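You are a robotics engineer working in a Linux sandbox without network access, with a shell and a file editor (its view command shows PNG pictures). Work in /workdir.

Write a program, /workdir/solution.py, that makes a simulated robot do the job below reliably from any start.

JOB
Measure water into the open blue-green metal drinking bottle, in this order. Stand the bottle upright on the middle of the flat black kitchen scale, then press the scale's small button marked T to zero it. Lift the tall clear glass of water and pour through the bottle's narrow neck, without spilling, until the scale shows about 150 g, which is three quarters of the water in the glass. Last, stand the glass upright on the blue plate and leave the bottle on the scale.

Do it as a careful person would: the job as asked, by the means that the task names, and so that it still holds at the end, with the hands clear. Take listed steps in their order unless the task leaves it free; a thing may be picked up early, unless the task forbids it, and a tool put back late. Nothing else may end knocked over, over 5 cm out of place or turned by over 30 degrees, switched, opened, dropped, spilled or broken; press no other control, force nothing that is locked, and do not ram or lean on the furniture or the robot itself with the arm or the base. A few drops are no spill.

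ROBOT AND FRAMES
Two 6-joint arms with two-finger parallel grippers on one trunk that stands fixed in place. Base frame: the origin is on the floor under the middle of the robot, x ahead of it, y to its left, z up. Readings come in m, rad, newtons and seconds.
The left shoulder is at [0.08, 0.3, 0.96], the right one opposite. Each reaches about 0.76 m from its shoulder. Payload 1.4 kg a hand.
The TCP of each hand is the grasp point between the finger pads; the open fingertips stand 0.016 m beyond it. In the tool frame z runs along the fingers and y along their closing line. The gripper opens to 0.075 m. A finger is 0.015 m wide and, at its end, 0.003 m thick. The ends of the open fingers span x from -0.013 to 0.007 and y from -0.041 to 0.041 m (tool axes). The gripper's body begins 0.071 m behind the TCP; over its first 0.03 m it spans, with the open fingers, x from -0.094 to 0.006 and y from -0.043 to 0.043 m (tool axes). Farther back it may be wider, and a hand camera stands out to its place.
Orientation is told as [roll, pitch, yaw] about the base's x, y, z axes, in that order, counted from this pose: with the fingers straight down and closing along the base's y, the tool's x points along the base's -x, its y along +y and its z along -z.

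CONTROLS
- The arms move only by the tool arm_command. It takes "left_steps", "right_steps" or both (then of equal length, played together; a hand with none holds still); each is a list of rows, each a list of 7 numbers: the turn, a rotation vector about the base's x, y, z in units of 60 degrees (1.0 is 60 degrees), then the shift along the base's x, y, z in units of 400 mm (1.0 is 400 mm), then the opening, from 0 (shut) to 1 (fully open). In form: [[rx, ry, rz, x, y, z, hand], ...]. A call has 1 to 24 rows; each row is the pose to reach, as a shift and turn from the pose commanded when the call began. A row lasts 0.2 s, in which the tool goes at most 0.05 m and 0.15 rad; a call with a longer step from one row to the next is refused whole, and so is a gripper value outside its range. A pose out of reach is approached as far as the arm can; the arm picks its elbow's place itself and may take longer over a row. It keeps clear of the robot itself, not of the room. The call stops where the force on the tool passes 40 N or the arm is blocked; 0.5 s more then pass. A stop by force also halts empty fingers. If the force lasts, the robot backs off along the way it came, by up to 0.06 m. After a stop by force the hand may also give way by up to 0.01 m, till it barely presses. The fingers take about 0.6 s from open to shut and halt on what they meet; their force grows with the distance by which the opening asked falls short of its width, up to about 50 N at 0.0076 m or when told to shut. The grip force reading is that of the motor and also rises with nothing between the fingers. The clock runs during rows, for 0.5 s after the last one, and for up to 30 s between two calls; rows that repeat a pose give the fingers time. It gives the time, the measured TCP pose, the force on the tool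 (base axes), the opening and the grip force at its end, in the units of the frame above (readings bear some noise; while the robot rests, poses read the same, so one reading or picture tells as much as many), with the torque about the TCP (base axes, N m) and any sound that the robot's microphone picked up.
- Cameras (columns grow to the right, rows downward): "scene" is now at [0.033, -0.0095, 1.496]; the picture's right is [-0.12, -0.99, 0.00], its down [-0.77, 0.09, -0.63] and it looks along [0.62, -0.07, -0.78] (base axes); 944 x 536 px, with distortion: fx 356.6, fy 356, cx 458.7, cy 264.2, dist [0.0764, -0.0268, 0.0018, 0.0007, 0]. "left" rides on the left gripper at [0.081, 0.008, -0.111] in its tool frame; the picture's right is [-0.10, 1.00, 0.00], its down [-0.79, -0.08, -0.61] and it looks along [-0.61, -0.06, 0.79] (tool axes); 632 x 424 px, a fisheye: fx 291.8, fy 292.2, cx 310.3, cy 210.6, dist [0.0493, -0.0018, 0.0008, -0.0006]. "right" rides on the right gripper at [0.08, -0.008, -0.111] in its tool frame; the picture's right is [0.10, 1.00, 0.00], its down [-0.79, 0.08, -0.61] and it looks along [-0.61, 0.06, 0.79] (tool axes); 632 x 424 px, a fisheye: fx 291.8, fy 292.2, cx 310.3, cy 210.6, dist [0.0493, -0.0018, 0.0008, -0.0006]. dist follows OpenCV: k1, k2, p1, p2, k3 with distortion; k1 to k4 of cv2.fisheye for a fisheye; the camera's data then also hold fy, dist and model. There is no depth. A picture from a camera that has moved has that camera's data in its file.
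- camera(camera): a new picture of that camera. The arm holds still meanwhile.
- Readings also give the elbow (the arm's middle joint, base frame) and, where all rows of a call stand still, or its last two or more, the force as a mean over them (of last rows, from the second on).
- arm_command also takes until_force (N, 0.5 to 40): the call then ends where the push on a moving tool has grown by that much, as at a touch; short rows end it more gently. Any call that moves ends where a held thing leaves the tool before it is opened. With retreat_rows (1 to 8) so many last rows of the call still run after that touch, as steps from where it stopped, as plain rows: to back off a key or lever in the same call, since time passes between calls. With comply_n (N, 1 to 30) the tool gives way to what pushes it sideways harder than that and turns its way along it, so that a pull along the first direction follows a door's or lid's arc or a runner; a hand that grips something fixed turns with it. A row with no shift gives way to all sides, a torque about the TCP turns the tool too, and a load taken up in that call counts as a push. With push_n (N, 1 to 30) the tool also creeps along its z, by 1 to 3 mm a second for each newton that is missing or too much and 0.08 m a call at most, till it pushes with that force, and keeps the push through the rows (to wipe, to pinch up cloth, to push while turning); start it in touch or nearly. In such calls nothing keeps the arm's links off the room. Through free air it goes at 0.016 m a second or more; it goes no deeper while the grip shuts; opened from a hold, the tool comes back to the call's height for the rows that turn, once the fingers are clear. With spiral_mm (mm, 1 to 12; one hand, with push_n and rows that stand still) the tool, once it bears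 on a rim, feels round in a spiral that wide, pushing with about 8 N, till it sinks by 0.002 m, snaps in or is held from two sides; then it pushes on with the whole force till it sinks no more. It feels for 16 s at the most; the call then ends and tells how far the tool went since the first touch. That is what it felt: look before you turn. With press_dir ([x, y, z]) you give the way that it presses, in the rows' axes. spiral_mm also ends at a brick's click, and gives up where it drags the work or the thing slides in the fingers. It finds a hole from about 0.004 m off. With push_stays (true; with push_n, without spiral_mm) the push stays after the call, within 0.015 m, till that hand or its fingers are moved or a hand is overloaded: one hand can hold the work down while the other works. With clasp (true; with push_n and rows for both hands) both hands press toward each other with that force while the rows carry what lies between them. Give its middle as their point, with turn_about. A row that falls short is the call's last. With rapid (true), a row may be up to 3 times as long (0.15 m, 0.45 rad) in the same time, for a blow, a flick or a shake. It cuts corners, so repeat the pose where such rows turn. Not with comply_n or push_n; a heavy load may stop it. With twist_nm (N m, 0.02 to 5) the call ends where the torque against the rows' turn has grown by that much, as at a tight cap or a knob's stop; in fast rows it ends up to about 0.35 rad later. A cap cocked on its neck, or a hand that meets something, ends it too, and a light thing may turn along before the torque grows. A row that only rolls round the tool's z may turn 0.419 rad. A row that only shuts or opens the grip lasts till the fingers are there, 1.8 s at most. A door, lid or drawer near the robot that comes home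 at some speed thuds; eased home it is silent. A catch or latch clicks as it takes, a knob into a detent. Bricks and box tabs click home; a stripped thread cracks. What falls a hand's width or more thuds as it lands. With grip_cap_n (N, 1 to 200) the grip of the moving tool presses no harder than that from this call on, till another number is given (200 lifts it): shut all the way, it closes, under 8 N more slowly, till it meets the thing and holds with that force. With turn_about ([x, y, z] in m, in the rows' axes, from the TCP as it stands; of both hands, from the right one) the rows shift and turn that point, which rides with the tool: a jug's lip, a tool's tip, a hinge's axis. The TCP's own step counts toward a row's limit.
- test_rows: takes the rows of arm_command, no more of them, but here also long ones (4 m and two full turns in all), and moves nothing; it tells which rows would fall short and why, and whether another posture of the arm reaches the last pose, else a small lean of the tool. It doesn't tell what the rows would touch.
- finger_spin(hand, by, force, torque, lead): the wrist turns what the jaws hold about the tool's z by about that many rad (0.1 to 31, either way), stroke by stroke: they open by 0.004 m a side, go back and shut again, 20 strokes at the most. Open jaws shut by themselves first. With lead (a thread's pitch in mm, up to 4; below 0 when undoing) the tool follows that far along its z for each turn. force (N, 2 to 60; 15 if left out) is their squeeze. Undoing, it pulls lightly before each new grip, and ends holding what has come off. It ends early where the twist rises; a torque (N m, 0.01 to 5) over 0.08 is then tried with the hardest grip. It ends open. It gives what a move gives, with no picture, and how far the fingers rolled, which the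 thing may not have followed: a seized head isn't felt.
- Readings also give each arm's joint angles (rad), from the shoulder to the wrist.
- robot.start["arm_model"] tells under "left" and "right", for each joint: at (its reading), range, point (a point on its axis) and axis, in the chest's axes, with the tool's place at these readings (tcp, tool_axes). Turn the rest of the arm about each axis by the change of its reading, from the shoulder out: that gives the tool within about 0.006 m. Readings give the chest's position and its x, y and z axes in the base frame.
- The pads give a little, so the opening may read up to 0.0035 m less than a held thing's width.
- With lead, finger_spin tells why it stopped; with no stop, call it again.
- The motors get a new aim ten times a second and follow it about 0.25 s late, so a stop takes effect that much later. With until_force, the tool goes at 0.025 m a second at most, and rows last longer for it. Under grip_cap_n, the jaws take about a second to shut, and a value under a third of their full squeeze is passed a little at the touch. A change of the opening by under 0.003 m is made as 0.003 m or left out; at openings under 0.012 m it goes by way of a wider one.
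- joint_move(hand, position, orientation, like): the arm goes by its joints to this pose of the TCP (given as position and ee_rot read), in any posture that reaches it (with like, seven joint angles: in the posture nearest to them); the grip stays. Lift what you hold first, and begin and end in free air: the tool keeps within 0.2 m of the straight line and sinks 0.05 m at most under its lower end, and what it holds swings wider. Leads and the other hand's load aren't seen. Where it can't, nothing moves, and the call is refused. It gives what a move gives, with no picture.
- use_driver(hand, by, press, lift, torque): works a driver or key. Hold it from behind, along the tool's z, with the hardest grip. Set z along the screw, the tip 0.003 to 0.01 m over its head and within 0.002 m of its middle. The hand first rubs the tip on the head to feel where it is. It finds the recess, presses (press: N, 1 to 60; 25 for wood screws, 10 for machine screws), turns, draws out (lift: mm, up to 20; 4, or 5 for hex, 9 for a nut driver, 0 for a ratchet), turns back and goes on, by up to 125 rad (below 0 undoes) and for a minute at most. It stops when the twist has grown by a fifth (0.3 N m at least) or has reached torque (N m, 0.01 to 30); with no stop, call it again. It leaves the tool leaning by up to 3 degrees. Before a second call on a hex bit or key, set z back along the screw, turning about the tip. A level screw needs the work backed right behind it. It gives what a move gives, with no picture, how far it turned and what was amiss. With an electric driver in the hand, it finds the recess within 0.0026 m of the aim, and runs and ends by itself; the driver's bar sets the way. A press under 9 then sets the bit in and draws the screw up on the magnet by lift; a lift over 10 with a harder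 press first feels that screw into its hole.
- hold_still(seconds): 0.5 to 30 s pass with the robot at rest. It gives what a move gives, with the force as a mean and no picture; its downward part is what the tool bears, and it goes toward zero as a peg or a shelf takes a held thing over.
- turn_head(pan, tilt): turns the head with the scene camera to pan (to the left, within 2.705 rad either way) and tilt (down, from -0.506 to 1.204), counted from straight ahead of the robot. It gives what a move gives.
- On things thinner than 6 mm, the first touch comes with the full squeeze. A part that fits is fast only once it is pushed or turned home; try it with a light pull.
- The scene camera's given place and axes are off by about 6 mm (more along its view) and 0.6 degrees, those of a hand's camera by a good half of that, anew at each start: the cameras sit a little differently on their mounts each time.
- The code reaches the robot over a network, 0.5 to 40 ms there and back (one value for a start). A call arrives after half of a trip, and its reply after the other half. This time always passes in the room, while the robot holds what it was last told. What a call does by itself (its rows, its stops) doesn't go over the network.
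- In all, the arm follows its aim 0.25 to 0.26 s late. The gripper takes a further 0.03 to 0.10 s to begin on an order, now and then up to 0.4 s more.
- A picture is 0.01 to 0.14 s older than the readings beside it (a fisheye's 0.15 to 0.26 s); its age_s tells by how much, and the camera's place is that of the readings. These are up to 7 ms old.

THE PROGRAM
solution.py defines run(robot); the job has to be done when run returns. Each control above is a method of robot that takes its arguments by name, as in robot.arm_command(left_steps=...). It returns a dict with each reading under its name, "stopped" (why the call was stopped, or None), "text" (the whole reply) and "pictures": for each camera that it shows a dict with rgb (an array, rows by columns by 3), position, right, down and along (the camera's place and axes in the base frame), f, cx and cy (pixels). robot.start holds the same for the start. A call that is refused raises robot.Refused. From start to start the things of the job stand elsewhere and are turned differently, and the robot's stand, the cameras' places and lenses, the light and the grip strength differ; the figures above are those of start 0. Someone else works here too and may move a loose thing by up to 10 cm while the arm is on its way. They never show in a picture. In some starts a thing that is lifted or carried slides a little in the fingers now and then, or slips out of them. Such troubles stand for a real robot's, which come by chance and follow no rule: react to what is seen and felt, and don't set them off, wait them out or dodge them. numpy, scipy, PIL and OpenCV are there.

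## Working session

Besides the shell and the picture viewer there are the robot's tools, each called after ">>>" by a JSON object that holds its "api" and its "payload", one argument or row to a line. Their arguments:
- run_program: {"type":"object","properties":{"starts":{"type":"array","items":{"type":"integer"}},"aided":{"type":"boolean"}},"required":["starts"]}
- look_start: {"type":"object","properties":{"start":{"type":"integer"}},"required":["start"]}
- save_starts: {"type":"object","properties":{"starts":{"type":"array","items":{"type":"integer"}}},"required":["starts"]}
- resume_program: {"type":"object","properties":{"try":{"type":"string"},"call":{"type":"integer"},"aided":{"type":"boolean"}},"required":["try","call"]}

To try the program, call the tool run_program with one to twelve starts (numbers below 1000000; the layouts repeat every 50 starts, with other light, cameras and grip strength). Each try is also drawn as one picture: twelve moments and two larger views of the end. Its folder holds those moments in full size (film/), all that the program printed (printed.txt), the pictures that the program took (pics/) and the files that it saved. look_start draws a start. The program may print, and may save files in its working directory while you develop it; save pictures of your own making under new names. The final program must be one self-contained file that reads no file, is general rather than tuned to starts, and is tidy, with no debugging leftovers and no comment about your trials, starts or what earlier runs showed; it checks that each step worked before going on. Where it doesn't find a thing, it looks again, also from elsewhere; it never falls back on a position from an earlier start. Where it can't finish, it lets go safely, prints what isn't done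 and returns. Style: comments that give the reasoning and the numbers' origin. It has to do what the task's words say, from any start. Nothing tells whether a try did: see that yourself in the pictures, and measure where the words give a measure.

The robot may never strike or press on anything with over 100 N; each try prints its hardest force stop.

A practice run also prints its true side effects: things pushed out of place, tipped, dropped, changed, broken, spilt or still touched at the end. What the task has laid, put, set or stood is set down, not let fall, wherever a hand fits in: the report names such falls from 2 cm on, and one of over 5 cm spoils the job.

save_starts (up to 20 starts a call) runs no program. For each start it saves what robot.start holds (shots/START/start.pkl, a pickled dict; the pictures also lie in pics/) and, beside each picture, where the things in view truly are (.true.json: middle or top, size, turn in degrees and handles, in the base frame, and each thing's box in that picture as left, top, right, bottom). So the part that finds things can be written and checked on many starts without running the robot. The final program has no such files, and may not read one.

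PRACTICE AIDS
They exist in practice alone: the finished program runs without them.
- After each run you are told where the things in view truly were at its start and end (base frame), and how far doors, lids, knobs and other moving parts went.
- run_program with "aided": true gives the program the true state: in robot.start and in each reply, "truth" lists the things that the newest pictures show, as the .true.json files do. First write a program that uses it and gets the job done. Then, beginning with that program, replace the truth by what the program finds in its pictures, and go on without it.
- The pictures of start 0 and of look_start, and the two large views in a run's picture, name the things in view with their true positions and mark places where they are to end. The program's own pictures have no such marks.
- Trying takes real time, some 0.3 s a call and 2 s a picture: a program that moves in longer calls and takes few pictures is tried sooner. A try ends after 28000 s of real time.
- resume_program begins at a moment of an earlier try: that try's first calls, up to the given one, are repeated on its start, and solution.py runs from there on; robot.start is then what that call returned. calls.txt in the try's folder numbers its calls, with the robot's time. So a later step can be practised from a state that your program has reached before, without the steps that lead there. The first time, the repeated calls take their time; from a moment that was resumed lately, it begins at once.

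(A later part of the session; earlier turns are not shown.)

>>> {"api": "run_program", "payload": {
  "starts": [12,13,14,15,16,18,19,22,23,26,30,37],
  "aided": true
}}

```text
start 12: the program ran to its end; ended at 251 s after 274 calls; force stops 0; side effects: none; picture: runs/026_start12/film.png
truly, at the start (base frame, m): drinking bottle middle [0.525, 0.169, 1.007], turned -136.0 degrees; kitchen scale pan top [0.598, -0.05, 0.928], turned -90.0 degrees; kitchen scale tare button middle [0.494, -0.105, 0.929], slid to -0.0 (shut 0.0, open 0.002); tall glass middle [0.397, -0.281, 0.985], turned 7.0 degrees; side plate middle [0.705, -0.24, 0.92], turned -90.0 degrees; dishwasher power button middle [0.377, 0.188, 0.771], slid to -0.0 (shut 0.0, open 0.002); dishwasher program dial middle [0.368, 0.128, 0.777], turned to 0.0 degrees (shut 0.0, open 240.0); dishwasher start button middle [0.377, -0.152, 0.771], slid to -0.0 (shut 0.0, open 0.002); steel scourer middle [0.58, -0.4, 0.926]; top drawer middle [0.586, -0.61, 0.778], slid to 0.0 (shut 0.0, open 0.475); mug middle [0.5, -0.718, 0.957], turned -90.0 degrees; kitchen scale middle [0.58, -0.05, 0.919], turned -90.0 degrees; dish brush middle [0.67, -0.52, 0.93], turned -90.0 degrees; teaspoon middle [0.7, -0.37, 0.917], turned -5.0 degrees; side plate middle [0.735, 0.21, 0.92], turned -90.0 degrees
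truly, at the end (base frame, m): drinking bottle middle [0.604, -0.053, 1.025], turned -153.0 degrees; kitchen scale pan top [0.598, -0.05, 0.928], turned -90.0 degrees; kitchen scale tare button middle [0.494, -0.105, 0.929], slid to -0.0 (shut 0.0, open 0.002); tall glass middle [0.713, -0.237, 0.991], turned 8.0 degrees; side plate middle [0.705, -0.24, 0.92], turned -90.0 degrees; steel scourer middle [0.58, -0.4, 0.926]; dishwasher power button middle [0.377, 0.188, 0.771], slid to -0.0 (shut 0.0, open 0.002); mug middle [0.5, -0.718, 0.957], turned -90.0 degrees; dishwasher start button middle [0.377, -0.152, 0.771], slid to -0.0 (shut 0.0, open 0.002); dishwasher program dial middle [0.368, 0.128, 0.777], turned to 0.0 degrees (shut 0.0, open 240.0)
truly, parts that move: kitchen scale tare button slides from 0 (shut) to 2 (open) mm: -0 at the start, -0 to 0.7 on the way, -0 at the end; dishwasher power button slides from 0 (shut) to 2 (open) mm: -0 at the start, -0 to -0 on the way, -0 at the end; dishwasher program dial turns from 0 (shut) to 240 (open) degrees: 0 at the start, 0 to 0 on the way, 0 at the end; dishwasher start button slides from 0 (shut) to 2 (open) mm: -0 at the start, -0 to -0 on the way, -0 at the end; top drawer slides from 0 (shut) to 475 (open) mm: 0 at the start, 0 to 0 on the way, 0 at the end; wall cupboard light button slides from 0 (shut) to 2 (open) mm: -0 at the start, -0 to -0 on the way, -0 at the end
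Done: the scale shows 151 g.
calls 275 wall 1677 began 15:17:55 ended 15:46:32

start 13: the program ran to its end; ended at 296 s after 302 calls; force stops 0; side effects: none; picture: runs/026_start13/film.png
truly, at the start (base frame, m): drinking bottle middle [0.441, 0.212, 1.007], turned 70.0 degrees; kitchen scale pan top [0.598, 0.0, 0.928], turned -90.0 degrees; kitchen scale tare button middle [0.494, -0.055, 0.929], slid to -0.0 (shut 0.0, open 0.002); tall glass middle [0.525, -0.215, 0.985], turned 118.0 degrees; side plate middle [0.705, -0.19, 0.92], turned -90.0 degrees; dishwasher power button middle [0.377, 0.238, 0.771], slid to -0.0 (shut 0.0, open 0.002); dishwasher start button middle [0.377, -0.102, 0.771], slid to -0.0 (shut 0.0, open 0.002); dishwasher program dial middle [0.368, 0.178, 0.777], turned to 0.0 degrees (shut 0.0, open 240.0); steel scourer middle [0.58, -0.35, 0.926]; kitchen scale middle [0.58, 0.0, 0.919], turned -90.0 degrees; teaspoon middle [0.7, -0.32, 0.917], turned -5.0 degrees; top drawer middle [0.586, -0.56, 0.778], slid to 0.0 (shut 0.0, open 0.475)
truly, at the end (base frame, m): drinking bottle middle [0.604, 0.002, 1.025], turned 47.0 degrees; kitchen scale pan top [0.598, 0.0, 0.928], turned -90.0 degrees; kitchen scale tare button middle [0.494, -0.055, 0.929], slid to -0.0 (shut 0.0, open 0.002); tall glass middle [0.709, -0.188, 0.991], turned 113.0 degrees; side plate middle [0.705, -0.19, 0.92], turned -90.0 degrees; dishwasher power button middle [0.377, 0.238, 0.771], slid to -0.0 (shut 0.0, open 0.002); steel scourer middle [0.58, -0.35, 0.926]; mug middle [0.5, -0.668, 0.957], turned -90.0 degrees; dishwasher program dial middle [0.368, 0.178, 0.777], turned to 0.0 degrees (shut 0.0, open 240.0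)
truly, parts that move: kitchen scale tare button slides from 0 (shut) to 2 (open) mm: -0 at the start, -0 to 0.6 on the way, -0 at the end; dishwasher power button slides from 0 (shut) to 2 (open) mm: -0 at the start, -0 to -0 on the way, -0 at the end; dishwasher start button slides from 0 (shut) to 2 (open) mm: -0 at the start, -0 to -0 on the way, -0 at the end; dishwasher program dial turns from 0 (shut) to 240 (open) degrees: 0 at the start, 0 to 0 on the way, 0 at the end; top drawer slides from 0 (shut) to 475 (open) mm: 0 at the start, 0 to 0 on the way, 0 at the end; wall cupboard light button slides from 0 (shut) to 2 (open) mm: -0 at the start, -0 to -0 on the way, -0 at the end
c110 STOPPED stopped (right hand): the held thing left the tool; the commanded pose is now the measured one
Trouble: the glass slipped out of the fingers.
Done: the scale shows 148 g.
calls 303 wall 1636 began 15:16:25 ended 15:44:23

start 14: the program ran to its end; ended at 236 s after 260 calls; force stops 0; side effects: none; picture: runs/026_start14/film.png
truly, at the start (base frame, m): drinking bottle middle [0.488, 0.272, 1.007], turned 7.0 degrees; kitchen scale pan top [0.598, 0.0, 0.928], turned -90.0 degrees; kitchen scale tare button middle [0.494, -0.055, 0.929], slid to -0.0 (shut 0.0, open 0.002); tall glass middle [0.489, -0.169, 0.985], turned 146.0 degrees; side plate middle [0.705, -0.19, 0.92], turned -90.0 degrees; dishwasher start button middle [0.377, -0.102, 0.771], slid to -0.0 (shut 0.0, open 0.002); steel scourer middle [0.58, -0.35, 0.926]; dishwasher power button middle [0.377, 0.238, 0.771], slid to -0.0 (shut 0.0, open 0.002); dishwasher program dial middle [0.368, 0.178, 0.777], turned to 0.0 degrees (shut 0.0, open 240.0); kitchen scale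 middle [0.58, 0.0, 0.919], turned -90.0 degrees; teaspoon middle [0.7, -0.32, 0.917], turned -5.0 degrees; top drawer middle [0.586, -0.56, 0.778], slid to 0.0 (shut 0.0, open 0.475); dish brush middle [0.67, -0.47, 0.93], turned -90.0 degrees
truly, at the end (base frame, m): drinking bottle middle [0.6, 0.003, 1.025], turned -18.0 degrees; kitchen scale pan top [0.598, 0.0, 0.928], turned -90.0 degrees; kitchen scale tare button middle [0.494, -0.055, 0.929], slid to -0.0 (shut 0.0, open 0.002); tall glass middle [0.711, -0.189, 0.991], turned 138.0 degrees; side plate middle [0.705, -0.19, 0.92], turned -90.0 degrees; dishwasher power button middle [0.377, 0.238, 0.771], slid to -0.0 (shut 0.0, open 0.002); steel scourer middle [0.58, -0.35, 0.926]; dishwasher program dial middle [0.368, 0.178, 0.777], turned to 0.0 degrees (shut 0.0, open 240.0); mug middle [0.5, -0.668, 0.957], turned -90.0 degrees; dishwasher start button middle [0.377, -0.102, 0.771], slid to -0.0 (shut 0.0, open 0.002)
truly, parts that move: kitchen scale tare button slides from 0 (shut) to 2 (open) mm: -0 at the start, -0 to 0.3 on the way, -0 at the end; dishwasher start button slides from 0 (shut) to 2 (open) mm: -0 at the start, -0 to -0 on the way, -0 at the end; dishwasher power button slides from 0 (shut) to 2 (open) mm: -0 at the start, -0 to -0 on the way, -0 at the end; dishwasher program dial turns from 0 (shut) to 240 (open) degrees: 0 at the start, 0 to 0 on the way, 0 at the end; top drawer slides from 0 (shut) to 475 (open) mm: 0 at the start, 0 to 0 on the way, 0 at the end; wall cupboard light button slides from 0 (shut) to 2 (open) mm: -0 at the start, -0 to -0 on the way, -0 at the end
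Done: the scale shows 147 g.
calls 261 wall 1584 began 15:16:26 ended 15:43:28

start 15: the program ran to its end; ended at 241 s after 262 calls; force stops 0; side effects: none; picture: runs/026_start15/film.png
truly, at the start (base frame, m): drinking bottle middle [0.561, 0.092, 1.007], turned 117.0 degrees; kitchen scale pan top [0.598, -0.1, 0.928], turned -90.0 degrees; kitchen scale tare button middle [0.494, -0.155, 0.929], slid to -0.0 (shut 0.0, open 0.002); tall glass middle [0.494, -0.278, 0.985], turned 138.0 degrees; side plate middle [0.705, -0.29, 0.92], turned -90.0 degrees; dishwasher start button middle [0.377, -0.202, 0.771], slid to -0.0 (shut 0.0, open 0.002); dishwasher power button middle [0.377, 0.138, 0.771], slid to -0.0 (shut 0.0, open 0.002); dishwasher program dial middle [0.368, 0.078, 0.777], turned to 0.0 degrees (shut 0.0, open 240.0); kitchen scale middle [0.58, -0.1, 0.919], turned -90.0 degrees; steel scourer middle [0.58, -0.45, 0.926]; side plate middle [0.735, 0.16, 0.92], turned -90.0 degrees
truly, at the end (base frame, m): drinking bottle middle [0.602, -0.101, 1.025], turned 103.0 degrees; kitchen scale pan top [0.598, -0.1, 0.928], turned -90.0 degrees; kitchen scale tare button middle [0.494, -0.155, 0.929], slid to -0.0 (shut 0.0, open 0.002); tall glass middle [0.709, -0.292, 0.991], turned 136.0 degrees; side plate middle [0.705, -0.29, 0.92], turned -90.0 degrees; steel scourer middle [0.58, -0.45, 0.926]; dishwasher start button middle [0.377, -0.202, 0.771], slid to -0.0 (shut 0.0, open 0.002); dishwasher power button middle [0.377, 0.138, 0.771], slid to -0.0 (shut 0.0, open 0.002)
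truly, parts that move: kitchen scale tare button slides from 0 (shut) to 2 (open) mm: -0 at the start, -0 to 0.6 on the way, -0 at the end; dishwasher start button slides from 0 (shut) to 2 (open) mm: -0 at the start, -0 to -0 on the way, -0 at the end; dishwasher power button slides from 0 (shut) to 2 (open) mm: -0 at the start, -0 to -0 on the way, -0 at the end; dishwasher program dial turns from 0 (shut) to 240 (open) degrees: 0 at the start, 0 to 0 on the way, 0 at the end; wall cupboard light button slides from 0 (shut) to 2 (open) mm: -0 at the start, -0 to -0 on the way, -0 at the end
Done: the scale shows 148 g.
calls 263 wall 1552 began 15:16:28 ended 15:42:57

start 16: the program ran to its end; ended at 232 s after 256 calls; force stops 0; side effects: none; picture: runs/026_start16/film.png
truly, at the start (base frame, m): drinking bottle middle [0.42, 0.12, 1.007], turned 91.0 degrees; kitchen scale pan top [0.598, -0.05, 0.928], turned -90.0 degrees; kitchen scale tare button middle [0.494, -0.105, 0.929], slid to -0.0 (shut 0.0, open 0.002); tall glass middle [0.518, -0.243, 0.985], turned -21.0 degrees; side plate middle [0.705, -0.24, 0.92], turned -90.0 degrees; dishwasher start button middle [0.377, -0.152, 0.771], slid to -0.0 (shut 0.0, open 0.002); dishwasher power button middle [0.377, 0.188, 0.771], slid to -0.0 (shut 0.0, open 0.002); dishwasher program dial middle [0.368, 0.128, 0.777], turned to 0.0 degrees (shut 0.0, open 240.0); steel scourer middle [0.58, -0.4, 0.926]; kitchen scale middle [0.58, -0.05, 0.919], turned -90.0 degrees; teaspoon middle [0.7, -0.37, 0.917], turned -5.0 degrees; side plate middle [0.735, 0.21, 0.92], turned -90.0 degrees
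truly, at the end (base frame, m): drinking bottle middle [0.599, -0.05, 1.025], turned 89.0 degrees; kitchen scale pan top [0.598, -0.05, 0.928], turned -90.0 degrees; kitchen scale tare button middle [0.494, -0.105, 0.929], slid to -0.0 (shut 0.0, open 0.002); tall glass middle [0.714, -0.238, 0.991], turned -22.0 degrees; side plate middle [0.705, -0.24, 0.92], turned -90.0 degrees; steel scourer middle [0.58, -0.4, 0.926]; dishwasher power button middle [0.377, 0.188, 0.771], slid to -0.0 (shut 0.0, open 0.002); mug middle [0.5, -0.718, 0.957], turned -90.0 degrees; dishwasher start button middle [0.377, -0.152, 0.771], slid to -0.0 (shut 0.0, open 0.002); dishwasher program dial middle [0.368, 0.128, 0.777], turned to 0.0 degrees (shut 0.0, open 240.0)
truly, parts that move: kitchen scale tare button slides from 0 (shut) to 2 (open) mm: -0 at the start, -0 to 0.9 on the way, -0 at the end; dishwasher start button slides from 0 (shut) to 2 (open) mm: -0 at the start, -0 to -0 on the way, -0 at the end; dishwasher power button slides from 0 (shut) to 2 (open) mm: -0 at the start, -0 to -0 on the way, -0 at the end; dishwasher program dial turns from 0 (shut) to 240 (open) degrees: 0 at the start, 0 to 0 on the way, 0 at the end; wall cupboard light button slides from 0 (shut) to 2 (open) mm: -0 at the start, -0 to -0 on the way, -0 at the end
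Done: the scale shows 148 g.
calls 257 wall 1430 began 15:19:00 ended 15:43:27

start 18: the program ran to its end; ended at 239 s after 268 calls; force stops 0; side effects: none; picture: runs/026_start18/film.png
truly, at the start (base frame, m): drinking bottle middle [0.507, 0.242, 1.007], turned 164.0 degrees; kitchen scale pan top [0.598, -0.05, 0.928], turned -90.0 degrees; kitchen scale tare button middle [0.494, -0.105, 0.929], slid to -0.0 (shut 0.0, open 0.002); tall glass middle [0.497, -0.299, 0.985], turned 160.0 degrees; side plate middle [0.705, -0.24, 0.92], turned -90.0 degrees; dishwasher power button middle [0.377, 0.188, 0.771], slid to -0.0 (shut 0.0, open 0.002); dishwasher start button middle [0.377, -0.152, 0.771], slid to -0.0 (shut 0.0, open 0.002); dishwasher program dial middle [0.368, 0.128, 0.777], turned to 0.0 degrees (shut 0.0, open 240.0); steel scourer middle [0.58, -0.4, 0.926]; kitchen scale middle [0.58, -0.05, 0.919], turned -90.0 degrees; side plate middle [0.735, 0.21, 0.92], turned -90.0 degrees; teaspoon middle [0.7, -0.37, 0.917], turned -5.0 degrees
truly, at the end (base frame, m): drinking bottle middle [0.604, -0.054, 1.025], turned 138.0 degrees; kitchen scale pan top [0.598, -0.05, 0.928], turned -90.0 degrees; kitchen scale tare button middle [0.494, -0.105, 0.929], slid to -0.0 (shut 0.0, open 0.002); tall glass middle [0.711, -0.238, 0.991], turned 165.0 degrees; side plate middle [0.705, -0.24, 0.92], turned -90.0 degrees; steel scourer middle [0.58, -0.4, 0.926]; dishwasher power button middle [0.377, 0.188, 0.771], slid to -0.0 (shut 0.0, open 0.002); dishwasher start button middle [0.377, -0.152, 0.771], slid to -0.0 (shut 0.0, open 0.002); mug middle [0.5, -0.718, 0.957], turned -90.0 degrees; dishwasher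 program dial middle [0.368, 0.128, 0.777], turned to 0.0 degrees (shut 0.0, open 240.0)
truly, parts that move: kitchen scale tare button slides from 0 (shut) to 2 (open) mm: -0 at the start, -0 to 0.4 on the way, -0 at the end; dishwasher power button slides from 0 (shut) to 2 (open) mm: -0 at the start, -0 to -0 on the way, -0 at the end; dishwasher start button slides from 0 (shut) to 2 (open) mm: -0 at the start, -0 to -0 on the way, -0 at the end; dishwasher program dial turns from 0 (shut) to 240 (open) degrees: 0 at the start, 0 to 0 on the way, 0 at the end; top drawer slides from 0 (shut) to 475 (open) mm: 0 at the start, 0 to 0 on the way, 0 at the end; wall cupboard light button slides from 0 (shut) to 2 (open) mm: -0 at the start, -0 to -0 on the way, -0 at the end
Done: the scale shows 151 g.
calls 269 wall 1560 began 15:17:54 ended 15:44:35

start 19: the program ran to its end; ended at 234 s after 258 calls; force stops 0; side effects: none; picture: runs/026_start19/film.png
truly, at the start (base frame, m): drinking bottle middle [0.464, 0.155, 1.007], turned 57.0 degrees; kitchen scale pan top [0.548, -0.05, 0.928], turned -90.0 degrees; kitchen scale tare button middle [0.444, -0.105, 0.929], slid to -0.0 (shut 0.0, open 0.002); tall glass middle [0.507, -0.265, 0.985], turned -98.0 degrees; side plate middle [0.655, -0.24, 0.92], turned -90.0 degrees; dishwasher power button middle [0.327, 0.188, 0.771], slid to -0.0 (shut 0.0, open 0.002); dishwasher program dial middle [0.318, 0.128, 0.777], turned to 0.0 degrees (shut 0.0, open 240.0); steel scourer middle [0.53, -0.4, 0.926]; mug middle [0.45, -0.718, 0.957], turned -90.0 degrees; tumbler middle [0.41, -0.82, 0.956], turned -90.0 degrees; dish brush middle [0.62, -0.52, 0.93], turned -90.0 degrees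; side plate middle [0.685, 0.21, 0.92], turned -90.0 degrees; dishwasher start button middle [0.327, -0.152, 0.771], slid to -0.0 (shut 0.0, open 0.002); top drawer middle [0.536, -0.61, 0.778], slid to 0.0 (shut 0.0, open 0.475); kitchen scale middle [0.53, -0.05, 0.919], turned -90.0 degrees
truly, at the end (base frame, m): drinking bottle middle [0.553, -0.05, 1.025], turned 41.0 degrees; kitchen scale pan top [0.548, -0.05, 0.928], turned -90.0 degrees; kitchen scale tare button middle [0.444, -0.105, 0.929], slid to -0.0 (shut 0.0, open 0.002); tall glass middle [0.659, -0.241, 0.991], turned -97.0 degrees; side plate middle [0.655, -0.24, 0.92], turned -90.0 degrees; steel scourer middle [0.53, -0.4, 0.926]; dishwasher power button middle [0.327, 0.188, 0.771], slid to -0.0 (shut 0.0, open 0.002); dishwasher start button middle [0.327, -0.152, 0.771], slid to -0.0 (shut 0.0, open 0.002); mug middle [0.45, -0.718, 0.957], turned -90.0 degrees; dishwasher program dial middle [0.318, 0.128, 0.777], turned to 0.0 degrees (shut 0.0, open 240.0); dish brush middle [0.62, -0.52, 0.93], turned -90.0 degrees; teaspoon middle [0.65, -0.37, 0.917], turned -5.0 degrees; kitchen scale middle [0.53, -0.05, 0.919], turned -90.0 degrees
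truly, parts that move: kitchen scale tare button slides from 0 (shut) to 2 (open) mm: -0 at the start, -0 to 1.1 on the way, -0 at the end; dishwasher power button slides from 0 (shut) to 2 (open) mm: -0 at the start, -0 to -0 on the way, -0 at the end; dishwasher program dial turns from 0 (shut) to 240 (open) degrees: 0 at the start, 0 to 0 on the way, 0 at the end; dishwasher start button slides from 0 (shut) to 2 (open) mm: -0 at the start, -0 to -0 on the way, -0 at the end; top drawer slides from 0 (shut) to 475 (open) mm: 0 at the start, 0 to 0 on the way, 0 at the end; wall cupboard light button slides from 0 (shut) to 2 (open) mm: -0 at the start, -0 to -0 on the way, -0 at the end
Done: the scale shows 146 g.
calls 259 wall 1573 began 15:17:55 ended 15:44:46

start 22: the program ran to its end; ended at 228 s after 257 calls; force stops 0; side effects: none; picture: runs/026_start22/film.png
truly, at the start (base frame, m): drinking bottle middle [0.463, 0.054, 1.007], turned -114.0 degrees; kitchen scale pan top [0.598, -0.1, 0.928], turned -90.0 degrees; kitchen scale tare button middle [0.494, -0.155, 0.929], slid to -0.0 (shut 0.0, open 0.002); tall glass middle [0.536, -0.371, 0.985], turned -75.0 degrees; side plate middle [0.705, -0.29, 0.92], turned -90.0 degrees; dishwasher start button middle [0.377, -0.202, 0.771], slid to -0.0 (shut 0.0, open 0.002); dishwasher power button middle [0.377, 0.138, 0.771], slid to -0.0 (shut 0.0, open 0.002); dishwasher program dial middle [0.368, 0.078, 0.777], turned to 0.0 degrees (shut 0.0, open 240.0); kitchen scale middle [0.58, -0.1, 0.919], turned -90.0 degrees; steel scourer middle [0.58, -0.45, 0.926]; side plate middle [0.735, 0.16, 0.92], turned -90.0 degrees
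truly, at the end (base frame, m): drinking bottle middle [0.608, -0.097, 1.025], turned -117.0 degrees; kitchen scale pan top [0.598, -0.1, 0.928], turned -90.0 degrees; kitchen scale tare button middle [0.494, -0.155, 0.929], slid to -0.0 (shut 0.0, open 0.002); tall glass middle [0.712, -0.288, 0.991], turned -66.0 degrees; side plate middle [0.705, -0.29, 0.92], turned -90.0 degrees; steel scourer middle [0.58, -0.45, 0.926]; dishwasher start button middle [0.377, -0.202, 0.771], slid to -0.0 (shut 0.0, open 0.002); dishwasher power button middle [0.377, 0.138, 0.771], slid to -0.0 (shut 0.0, open 0.002)
truly, parts that move: kitchen scale tare button slides from 0 (shut) to 2 (open) mm: -0 at the start, -0 to 0.8 on the way, -0 at the end; dishwasher start button slides from 0 (shut) to 2 (open) mm: -0 at the start, -0 to -0 on the way, -0 at the end; dishwasher power button slides from 0 (shut) to 2 (open) mm: -0 at the start, -0 to -0 on the way, -0 at the end; dishwasher program dial turns from 0 (shut) to 240 (open) degrees: 0 at the start, 0 to 0 on the way, 0 at the end; top drawer slides from 0 (shut) to 475 (open) mm: 0 at the start, 0 to 0 on the way, 0 at the end; wall cupboard light button slides from 0 (shut) to 2 (open) mm: -0 at the start, -0 to -0 on the way, -0 at the end
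Done: the scale shows 151 g.
calls 258 wall 1509 began 15:16:25 ended 15:42:12

start 23: the program ran to its end; ended at 239 s after 261 calls; force stops 0; side effects: none; picture: runs/026_start23/film.png
truly, at the start (base frame, m): drinking bottle middle [0.454, 0.149, 1.007], turned 158.0 degrees; kitchen scale pan top [0.598, -0.05, 0.928], turned -90.0 degrees; kitchen scale tare button middle [0.494, -0.105, 0.929], slid to -0.0 (shut 0.0, open 0.002); tall glass middle [0.443, -0.296, 0.985], turned 140.0 degrees; side plate middle [0.705, -0.24, 0.92], turned -90.0 degrees; dishwasher power button middle [0.377, 0.188, 0.771], slid to -0.0 (shut 0.0, open 0.002); dishwasher start button middle [0.377, -0.152, 0.771], slid to -0.0 (shut 0.0, open 0.002); dishwasher program dial middle [0.368, 0.128, 0.777], turned to 0.0 degrees (shut 0.0, open 240.0); steel scourer middle [0.58, -0.4, 0.926]; kitchen scale middle [0.58, -0.05, 0.919], turned -90.0 degrees; side plate middle [0.735, 0.21, 0.92], turned -90.0 degrees; teaspoon middle [0.7, -0.37, 0.917], turned -5.0 degrees
truly, at the end (base frame, m): drinking bottle middle [0.606, -0.052, 1.025], turned 147.0 degrees; kitchen scale pan top [0.598, -0.05, 0.928], turned -90.0 degrees; kitchen scale tare button middle [0.494, -0.105, 0.929], slid to -0.0 (shut 0.0, open 0.002); tall glass middle [0.711, -0.239, 0.991], turned 136.0 degrees; side plate middle [0.705, -0.24, 0.92], turned -90.0 degrees; steel scourer middle [0.58, -0.4, 0.926]; dishwasher power button middle [0.377, 0.188, 0.771], slid to -0.0 (shut 0.0, open 0.002); mug middle [0.5, -0.718, 0.957], turned -90.0 degrees; dishwasher program dial middle [0.368, 0.128, 0.777], turned to 0.0 degrees (shut 0.0, open 240.0); dishwasher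 start button middle [0.377, -0.152, 0.771], slid to -0.0 (shut 0.0, open 0.002)
truly, parts that move: kitchen scale tare button slides from 0 (shut) to 2 (open) mm: -0 at the start, -0 to 0.3 on the way, -0 at the end; dishwasher power button slides from 0 (shut) to 2 (open) mm: -0 at the start, -0 to -0 on the way, -0 at the end; dishwasher start button slides from 0 (shut) to 2 (open) mm: -0 at the start, -0 to -0 on the way, -0 at the end; dishwasher program dial turns from 0 (shut) to 240 (open) degrees: 0 at the start, 0 to 0 on the way, 0 at the end; top drawer slides from 0 (shut) to 475 (open) mm: 0 at the start, 0 to 0 on the way, 0 at the end; wall cupboard light button slides from 0 (shut) to 2 (open) mm: -0 at the start, -0 to -0 on the way, -0 at the end
Done: the scale shows 149 g.
calls 262 wall 1554 began 15:18:59 ended 15:45:31

start 26: the program ran to its end; ended at 239 s after 270 calls; force stops 0; side effects: none; picture: runs/026_start26/film.png
truly, at the start (base frame, m): drinking bottle middle [0.605, 0.224, 1.007], turned 90.0 degrees; kitchen scale pan top [0.698, 0.05, 0.928], turned -90.0 degrees; kitchen scale tare button middle [0.594, -0.005, 0.929], slid to -0.0 (shut 0.0, open 0.002); tall glass middle [0.584, -0.128, 0.985], turned 93.0 degrees; side plate middle [0.805, -0.14, 0.92], turned -90.0 degrees; dishwasher power button middle [0.477, 0.288, 0.771], slid to -0.0 (shut 0.0, open 0.002); dishwasher program dial middle [0.468, 0.228, 0.777], turned to 0.0 degrees (shut 0.0, open 240.0); dishwasher start button middle [0.477, -0.052, 0.771], slid to -0.0 (shut 0.0, open 0.002); steel scourer middle [0.68, -0.3, 0.926]; top drawer middle [0.686, -0.51, 0.778], slid to 0.0 (shut 0.0, open 0.475); mug middle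 [0.6, -0.618, 0.957], turned -90.0 degrees; kitchen scale middle [0.68, 0.05, 0.919], turned -90.0 degrees; dish brush middle [0.77, -0.42, 0.93], turned -90.0 degrees; teaspoon middle [0.8, -0.27, 0.917], turned -5.0 degrees; second drawer middle [0.686, -0.51, 0.634], slid to 0.0 (shut 0.0, open 0.475); side plate middle [0.835, 0.31, 0.92], turned -90.0 degrees
truly, at the end (base frame, m): drinking bottle middle [0.689, 0.044, 1.025], turned 78.0 degrees; kitchen scale pan top [0.698, 0.05, 0.928], turned -90.0 degrees; kitchen scale tare button middle [0.594, -0.005, 0.929], slid to -0.0 (shut 0.0, open 0.002); tall glass middle [0.78, -0.148, 0.991], turned 89.0 degrees; side plate middle [0.805, -0.14, 0.92], turned -90.0 degrees; dishwasher power button middle [0.477, 0.288, 0.771], slid to -0.0 (shut 0.0, open 0.002); dishwasher program dial middle [0.468, 0.228, 0.777], turned to 0.0 degrees (shut 0.0, open 240.0); mug middle [0.6, -0.618, 0.957], turned -90.0 degrees
truly, parts that move: kitchen scale tare button slides from 0 (shut) to 2 (open) mm: -0 at the start, -0 to 0.8 on the way, -0 at the end; dishwasher power button slides from 0 (shut) to 2 (open) mm: -0 at the start, -0 to -0 on the way, -0 at the end; dishwasher program dial turns from 0 (shut) to 240 (open) degrees: 0 at the start, 0 to 0 on the way, 0 at the end; dishwasher start button slides from 0 (shut) to 2 (open) mm: -0 at the start, -0 to -0 on the way, -0 at the end; top drawer slides from 0 (shut) to 475 (open) mm: 0 at the start, 0 to 0 on the way, 0 at the end; second drawer slides from 0 (shut) to 475 (open) mm: 0 at the start, 0 to 0 on the way, 0 at the end; wall cupboard light button slides from 0 (shut) to 2 (open) mm: -0 at the start, -0 to -0 on the way, -0 at the end
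Done: the scale shows 148 g.
calls 271 wall 1633 began 15:19:01 ended 15:46:54

start 30: the program ran to its end; ended at 932 s after 1173 calls; force stops 0; side effects: none; picture: runs/026_start30/film.png
truly, at the start (base frame, m): drinking bottle middle [0.553, 0.277, 1.007], turned -116.0 degrees; kitchen scale pan top [0.698, 0.05, 0.928], turned -90.0 degrees; kitchen scale tare button middle [0.594, -0.005, 0.929], slid to -0.0 (shut 0.0, open 0.002); tall glass middle [0.63, -0.193, 0.985], turned 33.0 degrees; side plate middle [0.805, -0.14, 0.92], turned -90.0 degrees; dishwasher power button middle [0.477, 0.288, 0.771], slid to -0.0 (shut 0.0, open 0.002); dishwasher program dial middle [0.468, 0.228, 0.777], turned to 0.0 degrees (shut 0.0, open 240.0); dishwasher start button middle [0.477, -0.052, 0.771], slid to -0.0 (shut 0.0, open 0.002); steel scourer middle [0.68, -0.3, 0.926]; mug middle [0.6, -0.618, 0.957], turned -90.0 degrees; top drawer middle [0.686, -0.51, 0.778], slid to 0.0 (shut 0.0, open 0.475); dish brush middle [0.77, -0.42, 0.93], turned -90.0 degrees; teaspoon middle [0.8, -0.27, 0.917], turned -5.0 degrees; second drawer middle [0.686, -0.51, 0.634], slid to 0.0 (shut 0.0, open 0.475)
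truly, at the end (base frame, m): drinking bottle middle [0.687, 0.043, 1.025], turned -133.0 degrees; kitchen scale pan top [0.698, 0.05, 0.928], turned -90.0 degrees; kitchen scale tare button middle [0.594, -0.005, 0.929], slid to -0.0 (shut 0.0, open 0.002); tall glass middle [0.659, -0.18, 0.985], turned 36.0 degrees; side plate middle [0.805, -0.14, 0.92], turned -90.0 degrees; dishwasher power button middle [0.477, 0.288, 0.771], slid to -0.0 (shut 0.0, open 0.002); dishwasher program dial middle [0.468, 0.228, 0.777], turned to 0.0 degrees (shut 0.0, open 240.0); mug middle [0.6, -0.618, 0.957], turned -90.0 degrees
truly, parts that move: kitchen scale tare button slides from 0 (shut) to 2 (open) mm: -0 at the start, -0 to 0.4 on the way, -0 at the end; dishwasher power button slides from 0 (shut) to 2 (open) mm: -0 at the start, -0 to -0 on the way, -0 at the end; dishwasher program dial turns from 0 (shut) to 240 (open) degrees: 0 at the start, 0 to 0 on the way, 0 at the end; dishwasher start button slides from 0 (shut) to 2 (open) mm: -0 at the start, -0 to -0 on the way, -0 at the end; top drawer slides from 0 (shut) to 475 (open) mm: 0 at the start, 0 to 0 on the way, 0 at the end; second drawer slides from 0 (shut) to 475 (open) mm: 0 at the start, 0 to 0 on the way, 0 at the end; wall cupboard light button slides from 0 (shut) to 2 (open) mm: -0 at the start, -0 to -0 on the way, -0 at the end
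Trouble: the lip does not come to rest over the mouth.
Trouble: the lip does not come to rest over the mouth.
Trouble: the lip does not come to rest over the mouth.
Trouble: the lip does not come to rest over the mouth.
Trouble: the lip does not come to rest over the mouth.
Trouble: the lip does not come to rest over the mouth.
Not done: pour 150 g, stand the glass on the blue plate
calls 1174 wall 3786 began 15:18:56 ended 16:24:20

start 37: the program ran to its end; ended at 943 s after 1130 calls; force stops 0; side effects: none; picture: runs/026_start37/film.png
truly, at the start (base frame, m): drinking bottle middle [0.583, 0.196, 1.007], turned -124.0 degrees; kitchen scale pan top [0.698, 0.05, 0.928], turned -90.0 degrees; kitchen scale tare button middle [0.594, -0.005, 0.929], slid to -0.0 (shut 0.0, open 0.002); tall glass middle [0.53, -0.142, 0.985], turned -111.0 degrees; side plate middle [0.805, -0.14, 0.92], turned -90.0 degrees; dishwasher power button middle [0.477, 0.288, 0.771], slid to -0.0 (shut 0.0, open 0.002); dishwasher program dial middle [0.468, 0.228, 0.777], turned to 0.0 degrees (shut 0.0, open 240.0); steel scourer middle [0.68, -0.3, 0.926]; dishwasher start button middle [0.477, -0.052, 0.771], slid to -0.0 (shut 0.0, open 0.002); mug middle [0.6, -0.618, 0.957], turned -90.0 degrees; top drawer middle [0.686, -0.51, 0.778], slid to 0.0 (shut 0.0, open 0.475); kitchen scale middle [0.68, 0.05, 0.919], turned -90.0 degrees; dish brush middle [0.77, -0.42, 0.93], turned -90.0 degrees; teaspoon middle [0.8, -0.27, 0.917], turned -5.0 degrees; second drawer middle [0.686, -0.51, 0.634], slid to 0.0 (shut 0.0, open 0.475); side plate middle [0.835, 0.31, 0.92], turned -90.0 degrees
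truly, at the end (base frame, m): drinking bottle middle [0.688, 0.037, 1.025], turned -135.0 degrees; kitchen scale pan top [0.698, 0.05, 0.928], turned -90.0 degrees; kitchen scale tare button middle [0.594, -0.005, 0.929], slid to -0.0 (shut 0.0, open 0.002); tall glass middle [0.537, -0.129, 0.985], turned -108.0 degrees; side plate middle [0.805, -0.14, 0.92], turned -90.0 degrees; dishwasher power button middle [0.477, 0.288, 0.771], slid to -0.0 (shut 0.0, open 0.002); dishwasher program dial middle [0.468, 0.228, 0.777], turned to 0.0 degrees (shut 0.0, open 240.0); mug middle [0.6, -0.618, 0.957], turned -90.0 degrees
truly, parts that move: kitchen scale tare button slides from 0 (shut) to 2 (open) mm: -0 at the start, -0 to 0.6 on the way, -0 at the end; dishwasher power button slides from 0 (shut) to 2 (open) mm: -0 at the start, -0 to -0 on the way, -0 at the end; dishwasher program dial turns from 0 (shut) to 240 (open) degrees: 0 at the start, 0 to 0 on the way, 0 at the end; dishwasher start button slides from 0 (shut) to 2 (open) mm: -0 at the start, -0 to -0 on the way, -0 at the end; top drawer slides from 0 (shut) to 475 (open) mm: 0 at the start, 0 to 0 on the way, 0 at the end; second drawer slides from 0 (shut) to 475 (open) mm: 0 at the start, 0 to 0 on the way, 0 at the end; wall cupboard light button slides from 0 (shut) to 2 (open) mm: -0 at the start, -0 to -0 on the way, -0 at the end
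Trouble: the lip does not come to rest over the mouth.
Trouble: the lip does not come to rest over the mouth.
Trouble: the lip does not come to rest over the mouth.
Trouble: the lip does not come to rest over the mouth.
Trouble: the lip does not come to rest over the mouth.
Trouble: the lip does not come to rest over the mouth.
Not done: pour 150 g, stand the glass on the blue plate
calls 1131 wall 3598 began 15:17:52 ended 16:19:59
```

```bash
cd /workdir; for s in 30 37; do grep -E '^pour|short|Trouble' runs/026_start$s/notes.txt | head -14 | cut -c1-150; awk '/^pour/{f=1} /Trouble/{exit} f' runs/026_start$s/notes.txt | sed -n '8,24p' | cut -c1-150; done; grep -E '^pour|short' runs/026_start26/notes.txt runs/025_start{7,20,21,25}/notes.txt
```

```text
pour [  5. -15.] 4.84
 short [12.6  6.3  2.5] [ 0.5 -0.4 -0. ]
 short [14.6  7.4  8.3] [ 0.5 -0.8 -0.1]
 short [15.3  9.   5.6] [ 0.1 -0.3 -0.3]
 short [15.7  8.1  5.6] [ 0.1 -1.  -0.1]
 short [14.2  8.1  6.6] [-0.1 -0.9 -0.1]
Trouble: the lip does not come to rest over the mouth.
pour [  5. -15.] 4.5
 short [6.9 3.8 5.5] [ 0.6 -0.4  0.1]
 short [ 9.8  5.5 10.5] [ 0.5 -1.1 -0.1]
 short [8.6 7.1 8.7] [-0.1 -1.3  0.1]
 short [11.2  5.6  7.1] [ 0.3 -1.1  0.1]
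Trouble: the lip does not come to rest over the mouth.
pour [  5. -15.] 3.79
36 c134 grip [] gl[13.6 4.9 1. ]t13.3/13 (0.54, 0.54, -1.0) h[0.8 -0.2]p-10
37 c138 grip [] gl[13.5 5.3 0.2]t24.8/24 (0.51, 0.51, -1.5) h[0.8 -0. ]p-10
38 c139 sight [0.96,0.5] err[3. 2.4 9.9][1.2 -2.1 2. ] bo[13.8 4.3 0.5] gl[13.4 5.8 0.3]t24.9/24
39 c144 grip [] gl[13.4 5.9 1.3]t38.0/37 (0.36, 0.35, -6.5) h[0.8 -0.2]p-9
40 c147 grip [] gl[14.9 6.3 1.6]t44.9/45 (0.44, 0.44, -0.5) h[0.8 0.2]p-9
41 c148 sight [0.91,0.5] err[1.5 0.7 8.1][1.1 -2.1 2. ] bo[13.8 4.3 0.5] gl[14.4 5. -0.1]t45.1/45
42 c152 grip [] gl[16. 7.1 -0.8]t56.6/56 (0.45, 0.45, 0.0) h[0.8 0.2]p-9
43 c154 grip [] gl[17.2 4.9 2.2]t56.8/56 (0.46, 0.46, -0.5) h[0.8 0.2]p-9
44 c156 grip [] gl[18.1 4.9 2.2]t57.4/57 (0.53, 0.53, 0.0) h[0.8 0.3]p-9
45 c158 grip [] gl[17.6 5.3 2.5]t56.0/56 (0.51, 0.51, -0.5) h[0.7 0.3]p-9
46 c160 grip [] gl[17.8 3.8 2.2]t56.1/56 (0.5, 0.5, -0.5) h[0.7 0.4]p-9
47 c162 grip [] gl[17.3 6.5 2.1]t57.2/57 (0.5, 0.5, -0.5) h[0.7 0.4]p-9
 short [12.6  6.3  2.5] [ 0.5 -0.4 -0. ]
48 c163 sight [0.95,0.4] err[-1.6 -0.5 6.1][1.2 -2.2 2.7] bo[13.8 4.3 0.5] gl[15.2 5.9 0. ]t57.3/57
49 c165 grip [] gl[15.1 6.7 -2.3]t56.2/56 (0.51, 0.51, 0.0) h[0.7 0.4]p-9
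50 c167 grip [] gl[15.7 6.2 1.1]t56.3/56 (0.51, 0.51, -0.5) h[0.7 0.3]p-9
51 c169 grip [] gl[16. 7. -1.3]t56.8/56 (0.52, 0.52, 0.0) h[0.7 0.4]p-9
pour [  0. -15.] 2.05
 short [4.1 2.3 3.5] [ 0.4 -0.4 -0.1]
 short [5.2 2.6 5.1] [ 0.2 -0.6 -0.2]
 short [4.1 3.  3.1] [ 0.2 -0.4  0.2]
 short [3.8 2.6 4. ] [ 0.2 -0.5  0.2]
Trouble: the lip does not come to rest over the mouth.
pour [  0. -15.] 2.1
 short [4.  2.3 3.7] [ 0.4 -0.6  0. ]
 short [3.2 2.2 8.1] [ 0.6 -0.9 -0.1]
 short [4.8 3.8 4.8] [ 0.4 -0.7  0.2]
 short [3.8 1.8 4.1] [ 0.5 -0.6 -0.1]
Trouble: the lip does not come to rest over the mouth.
pour [  0. -15.] 2.52
 short [4.9 4.8 1.7] [ 0.1 -0.6  0.1]
35 c138 sight [0.97,0.65] err[-4.3 0.2 4. ][4. -0.4 -0.9] bo[3.1 1.4 0.5] gl[2.4 0.9 -0.9]t24.6/24
36 c143 grip [] gl[3.2 0.6 -1.1]t38.0/37 (0.42, 0.42, -0.5) h[0.6 3.4]p-10
37 c146 grip [] gl[2.2 0.8 0.3]t44.8/44 (0.47, 0.47, -0.5) h[0.7 3.2]p-10
38 c147 sight [0.96,0.5] err[-4.8 -1.2 2.6][4.4 -0.7 -0.8] bo[3.1 1.4 0.5] gl[2.1 0.3 -0.3]t44.8/44
39 c151 grip [] gl[3.1 0.7 -4.1]t56.2/56 (0.53, 0.53, -0.5) h[0.7 3.3]p-9
40 c153 grip [] gl[3.7 -0.8 0.9]t57.3/57 (0.57, 0.57, -0.5) h[0.7 3.2]p-10
41 c155 grip [] gl[3.7 0.5 0.4]t56.1/56 (0.6, 0.6, -0.5) h[0.7 3.2]p-9
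42 c157 grip [] gl[4.5 -1.2 0.2]t56.6/56 (0.59, 0.59, -0.5) h[0.7 3.3]p-9
43 c159 grip [] gl[3.6 -0.1 0.7]t56.8/56 (0.58, 0.58, -0.5) h[0.7 3.2]p-9
44 c161 grip [] gl[3.8 -0.8 1.3]t57.2/57 (0.56, 0.56, -1.0) h[0.7 3. ]p-10
 short [4.1 2.3 3.5] [ 0.4 -0.4 -0.1]
45 c162 sight [0.92,0.4] err[-5.7 -1.4 0.7][4.4 -0.5 -0.1] bo[3.1 1.4 0.5] gl[3.4 -0.2 -0.1]t57.3/57
46 c164 grip [] gl[3.6 -0.6 -1. ]t56.2/56 (0.55, 0.55, -0.5) h[0.7 3.2]p-10
47 c166 grip [] gl[2.4 2.3 -0.4]t56.7/56 (0.53, 0.53, -0.5) h[0.7 3.3]p-10
48 c168 grip [] gl[3.2 0.3 -0.5]t56.9/56 (0.53, 0.53, -0.5) h[0.7 3.1]p-10
49 c170 grip [] gl[3.5 2. -0.7]t57.0/57 (0.56, 0.56, -1.0) h[0.7 3. ]p-10
50 c172 grip [] gl[2.7 -0.3 0. ]t57.1/57 (0.54, 0.54, -0.5) h[0.7 3.1]p-9
runs/026_start26/notes.txt:pour [ 10. -15.] 3.32
runs/025_start7/notes.txt:pour [  0. -10.] 1.62
runs/025_start20/notes.txt:pour [  5. -15.] 2.16
runs/025_start21/notes.txt:pour [  0. -15.] 2.0
runs/025_start21/notes.txt:pour [  0. -10.] 1.85
runs/025_start25/notes.txt:pour [ 0. -5.] 1.41
```

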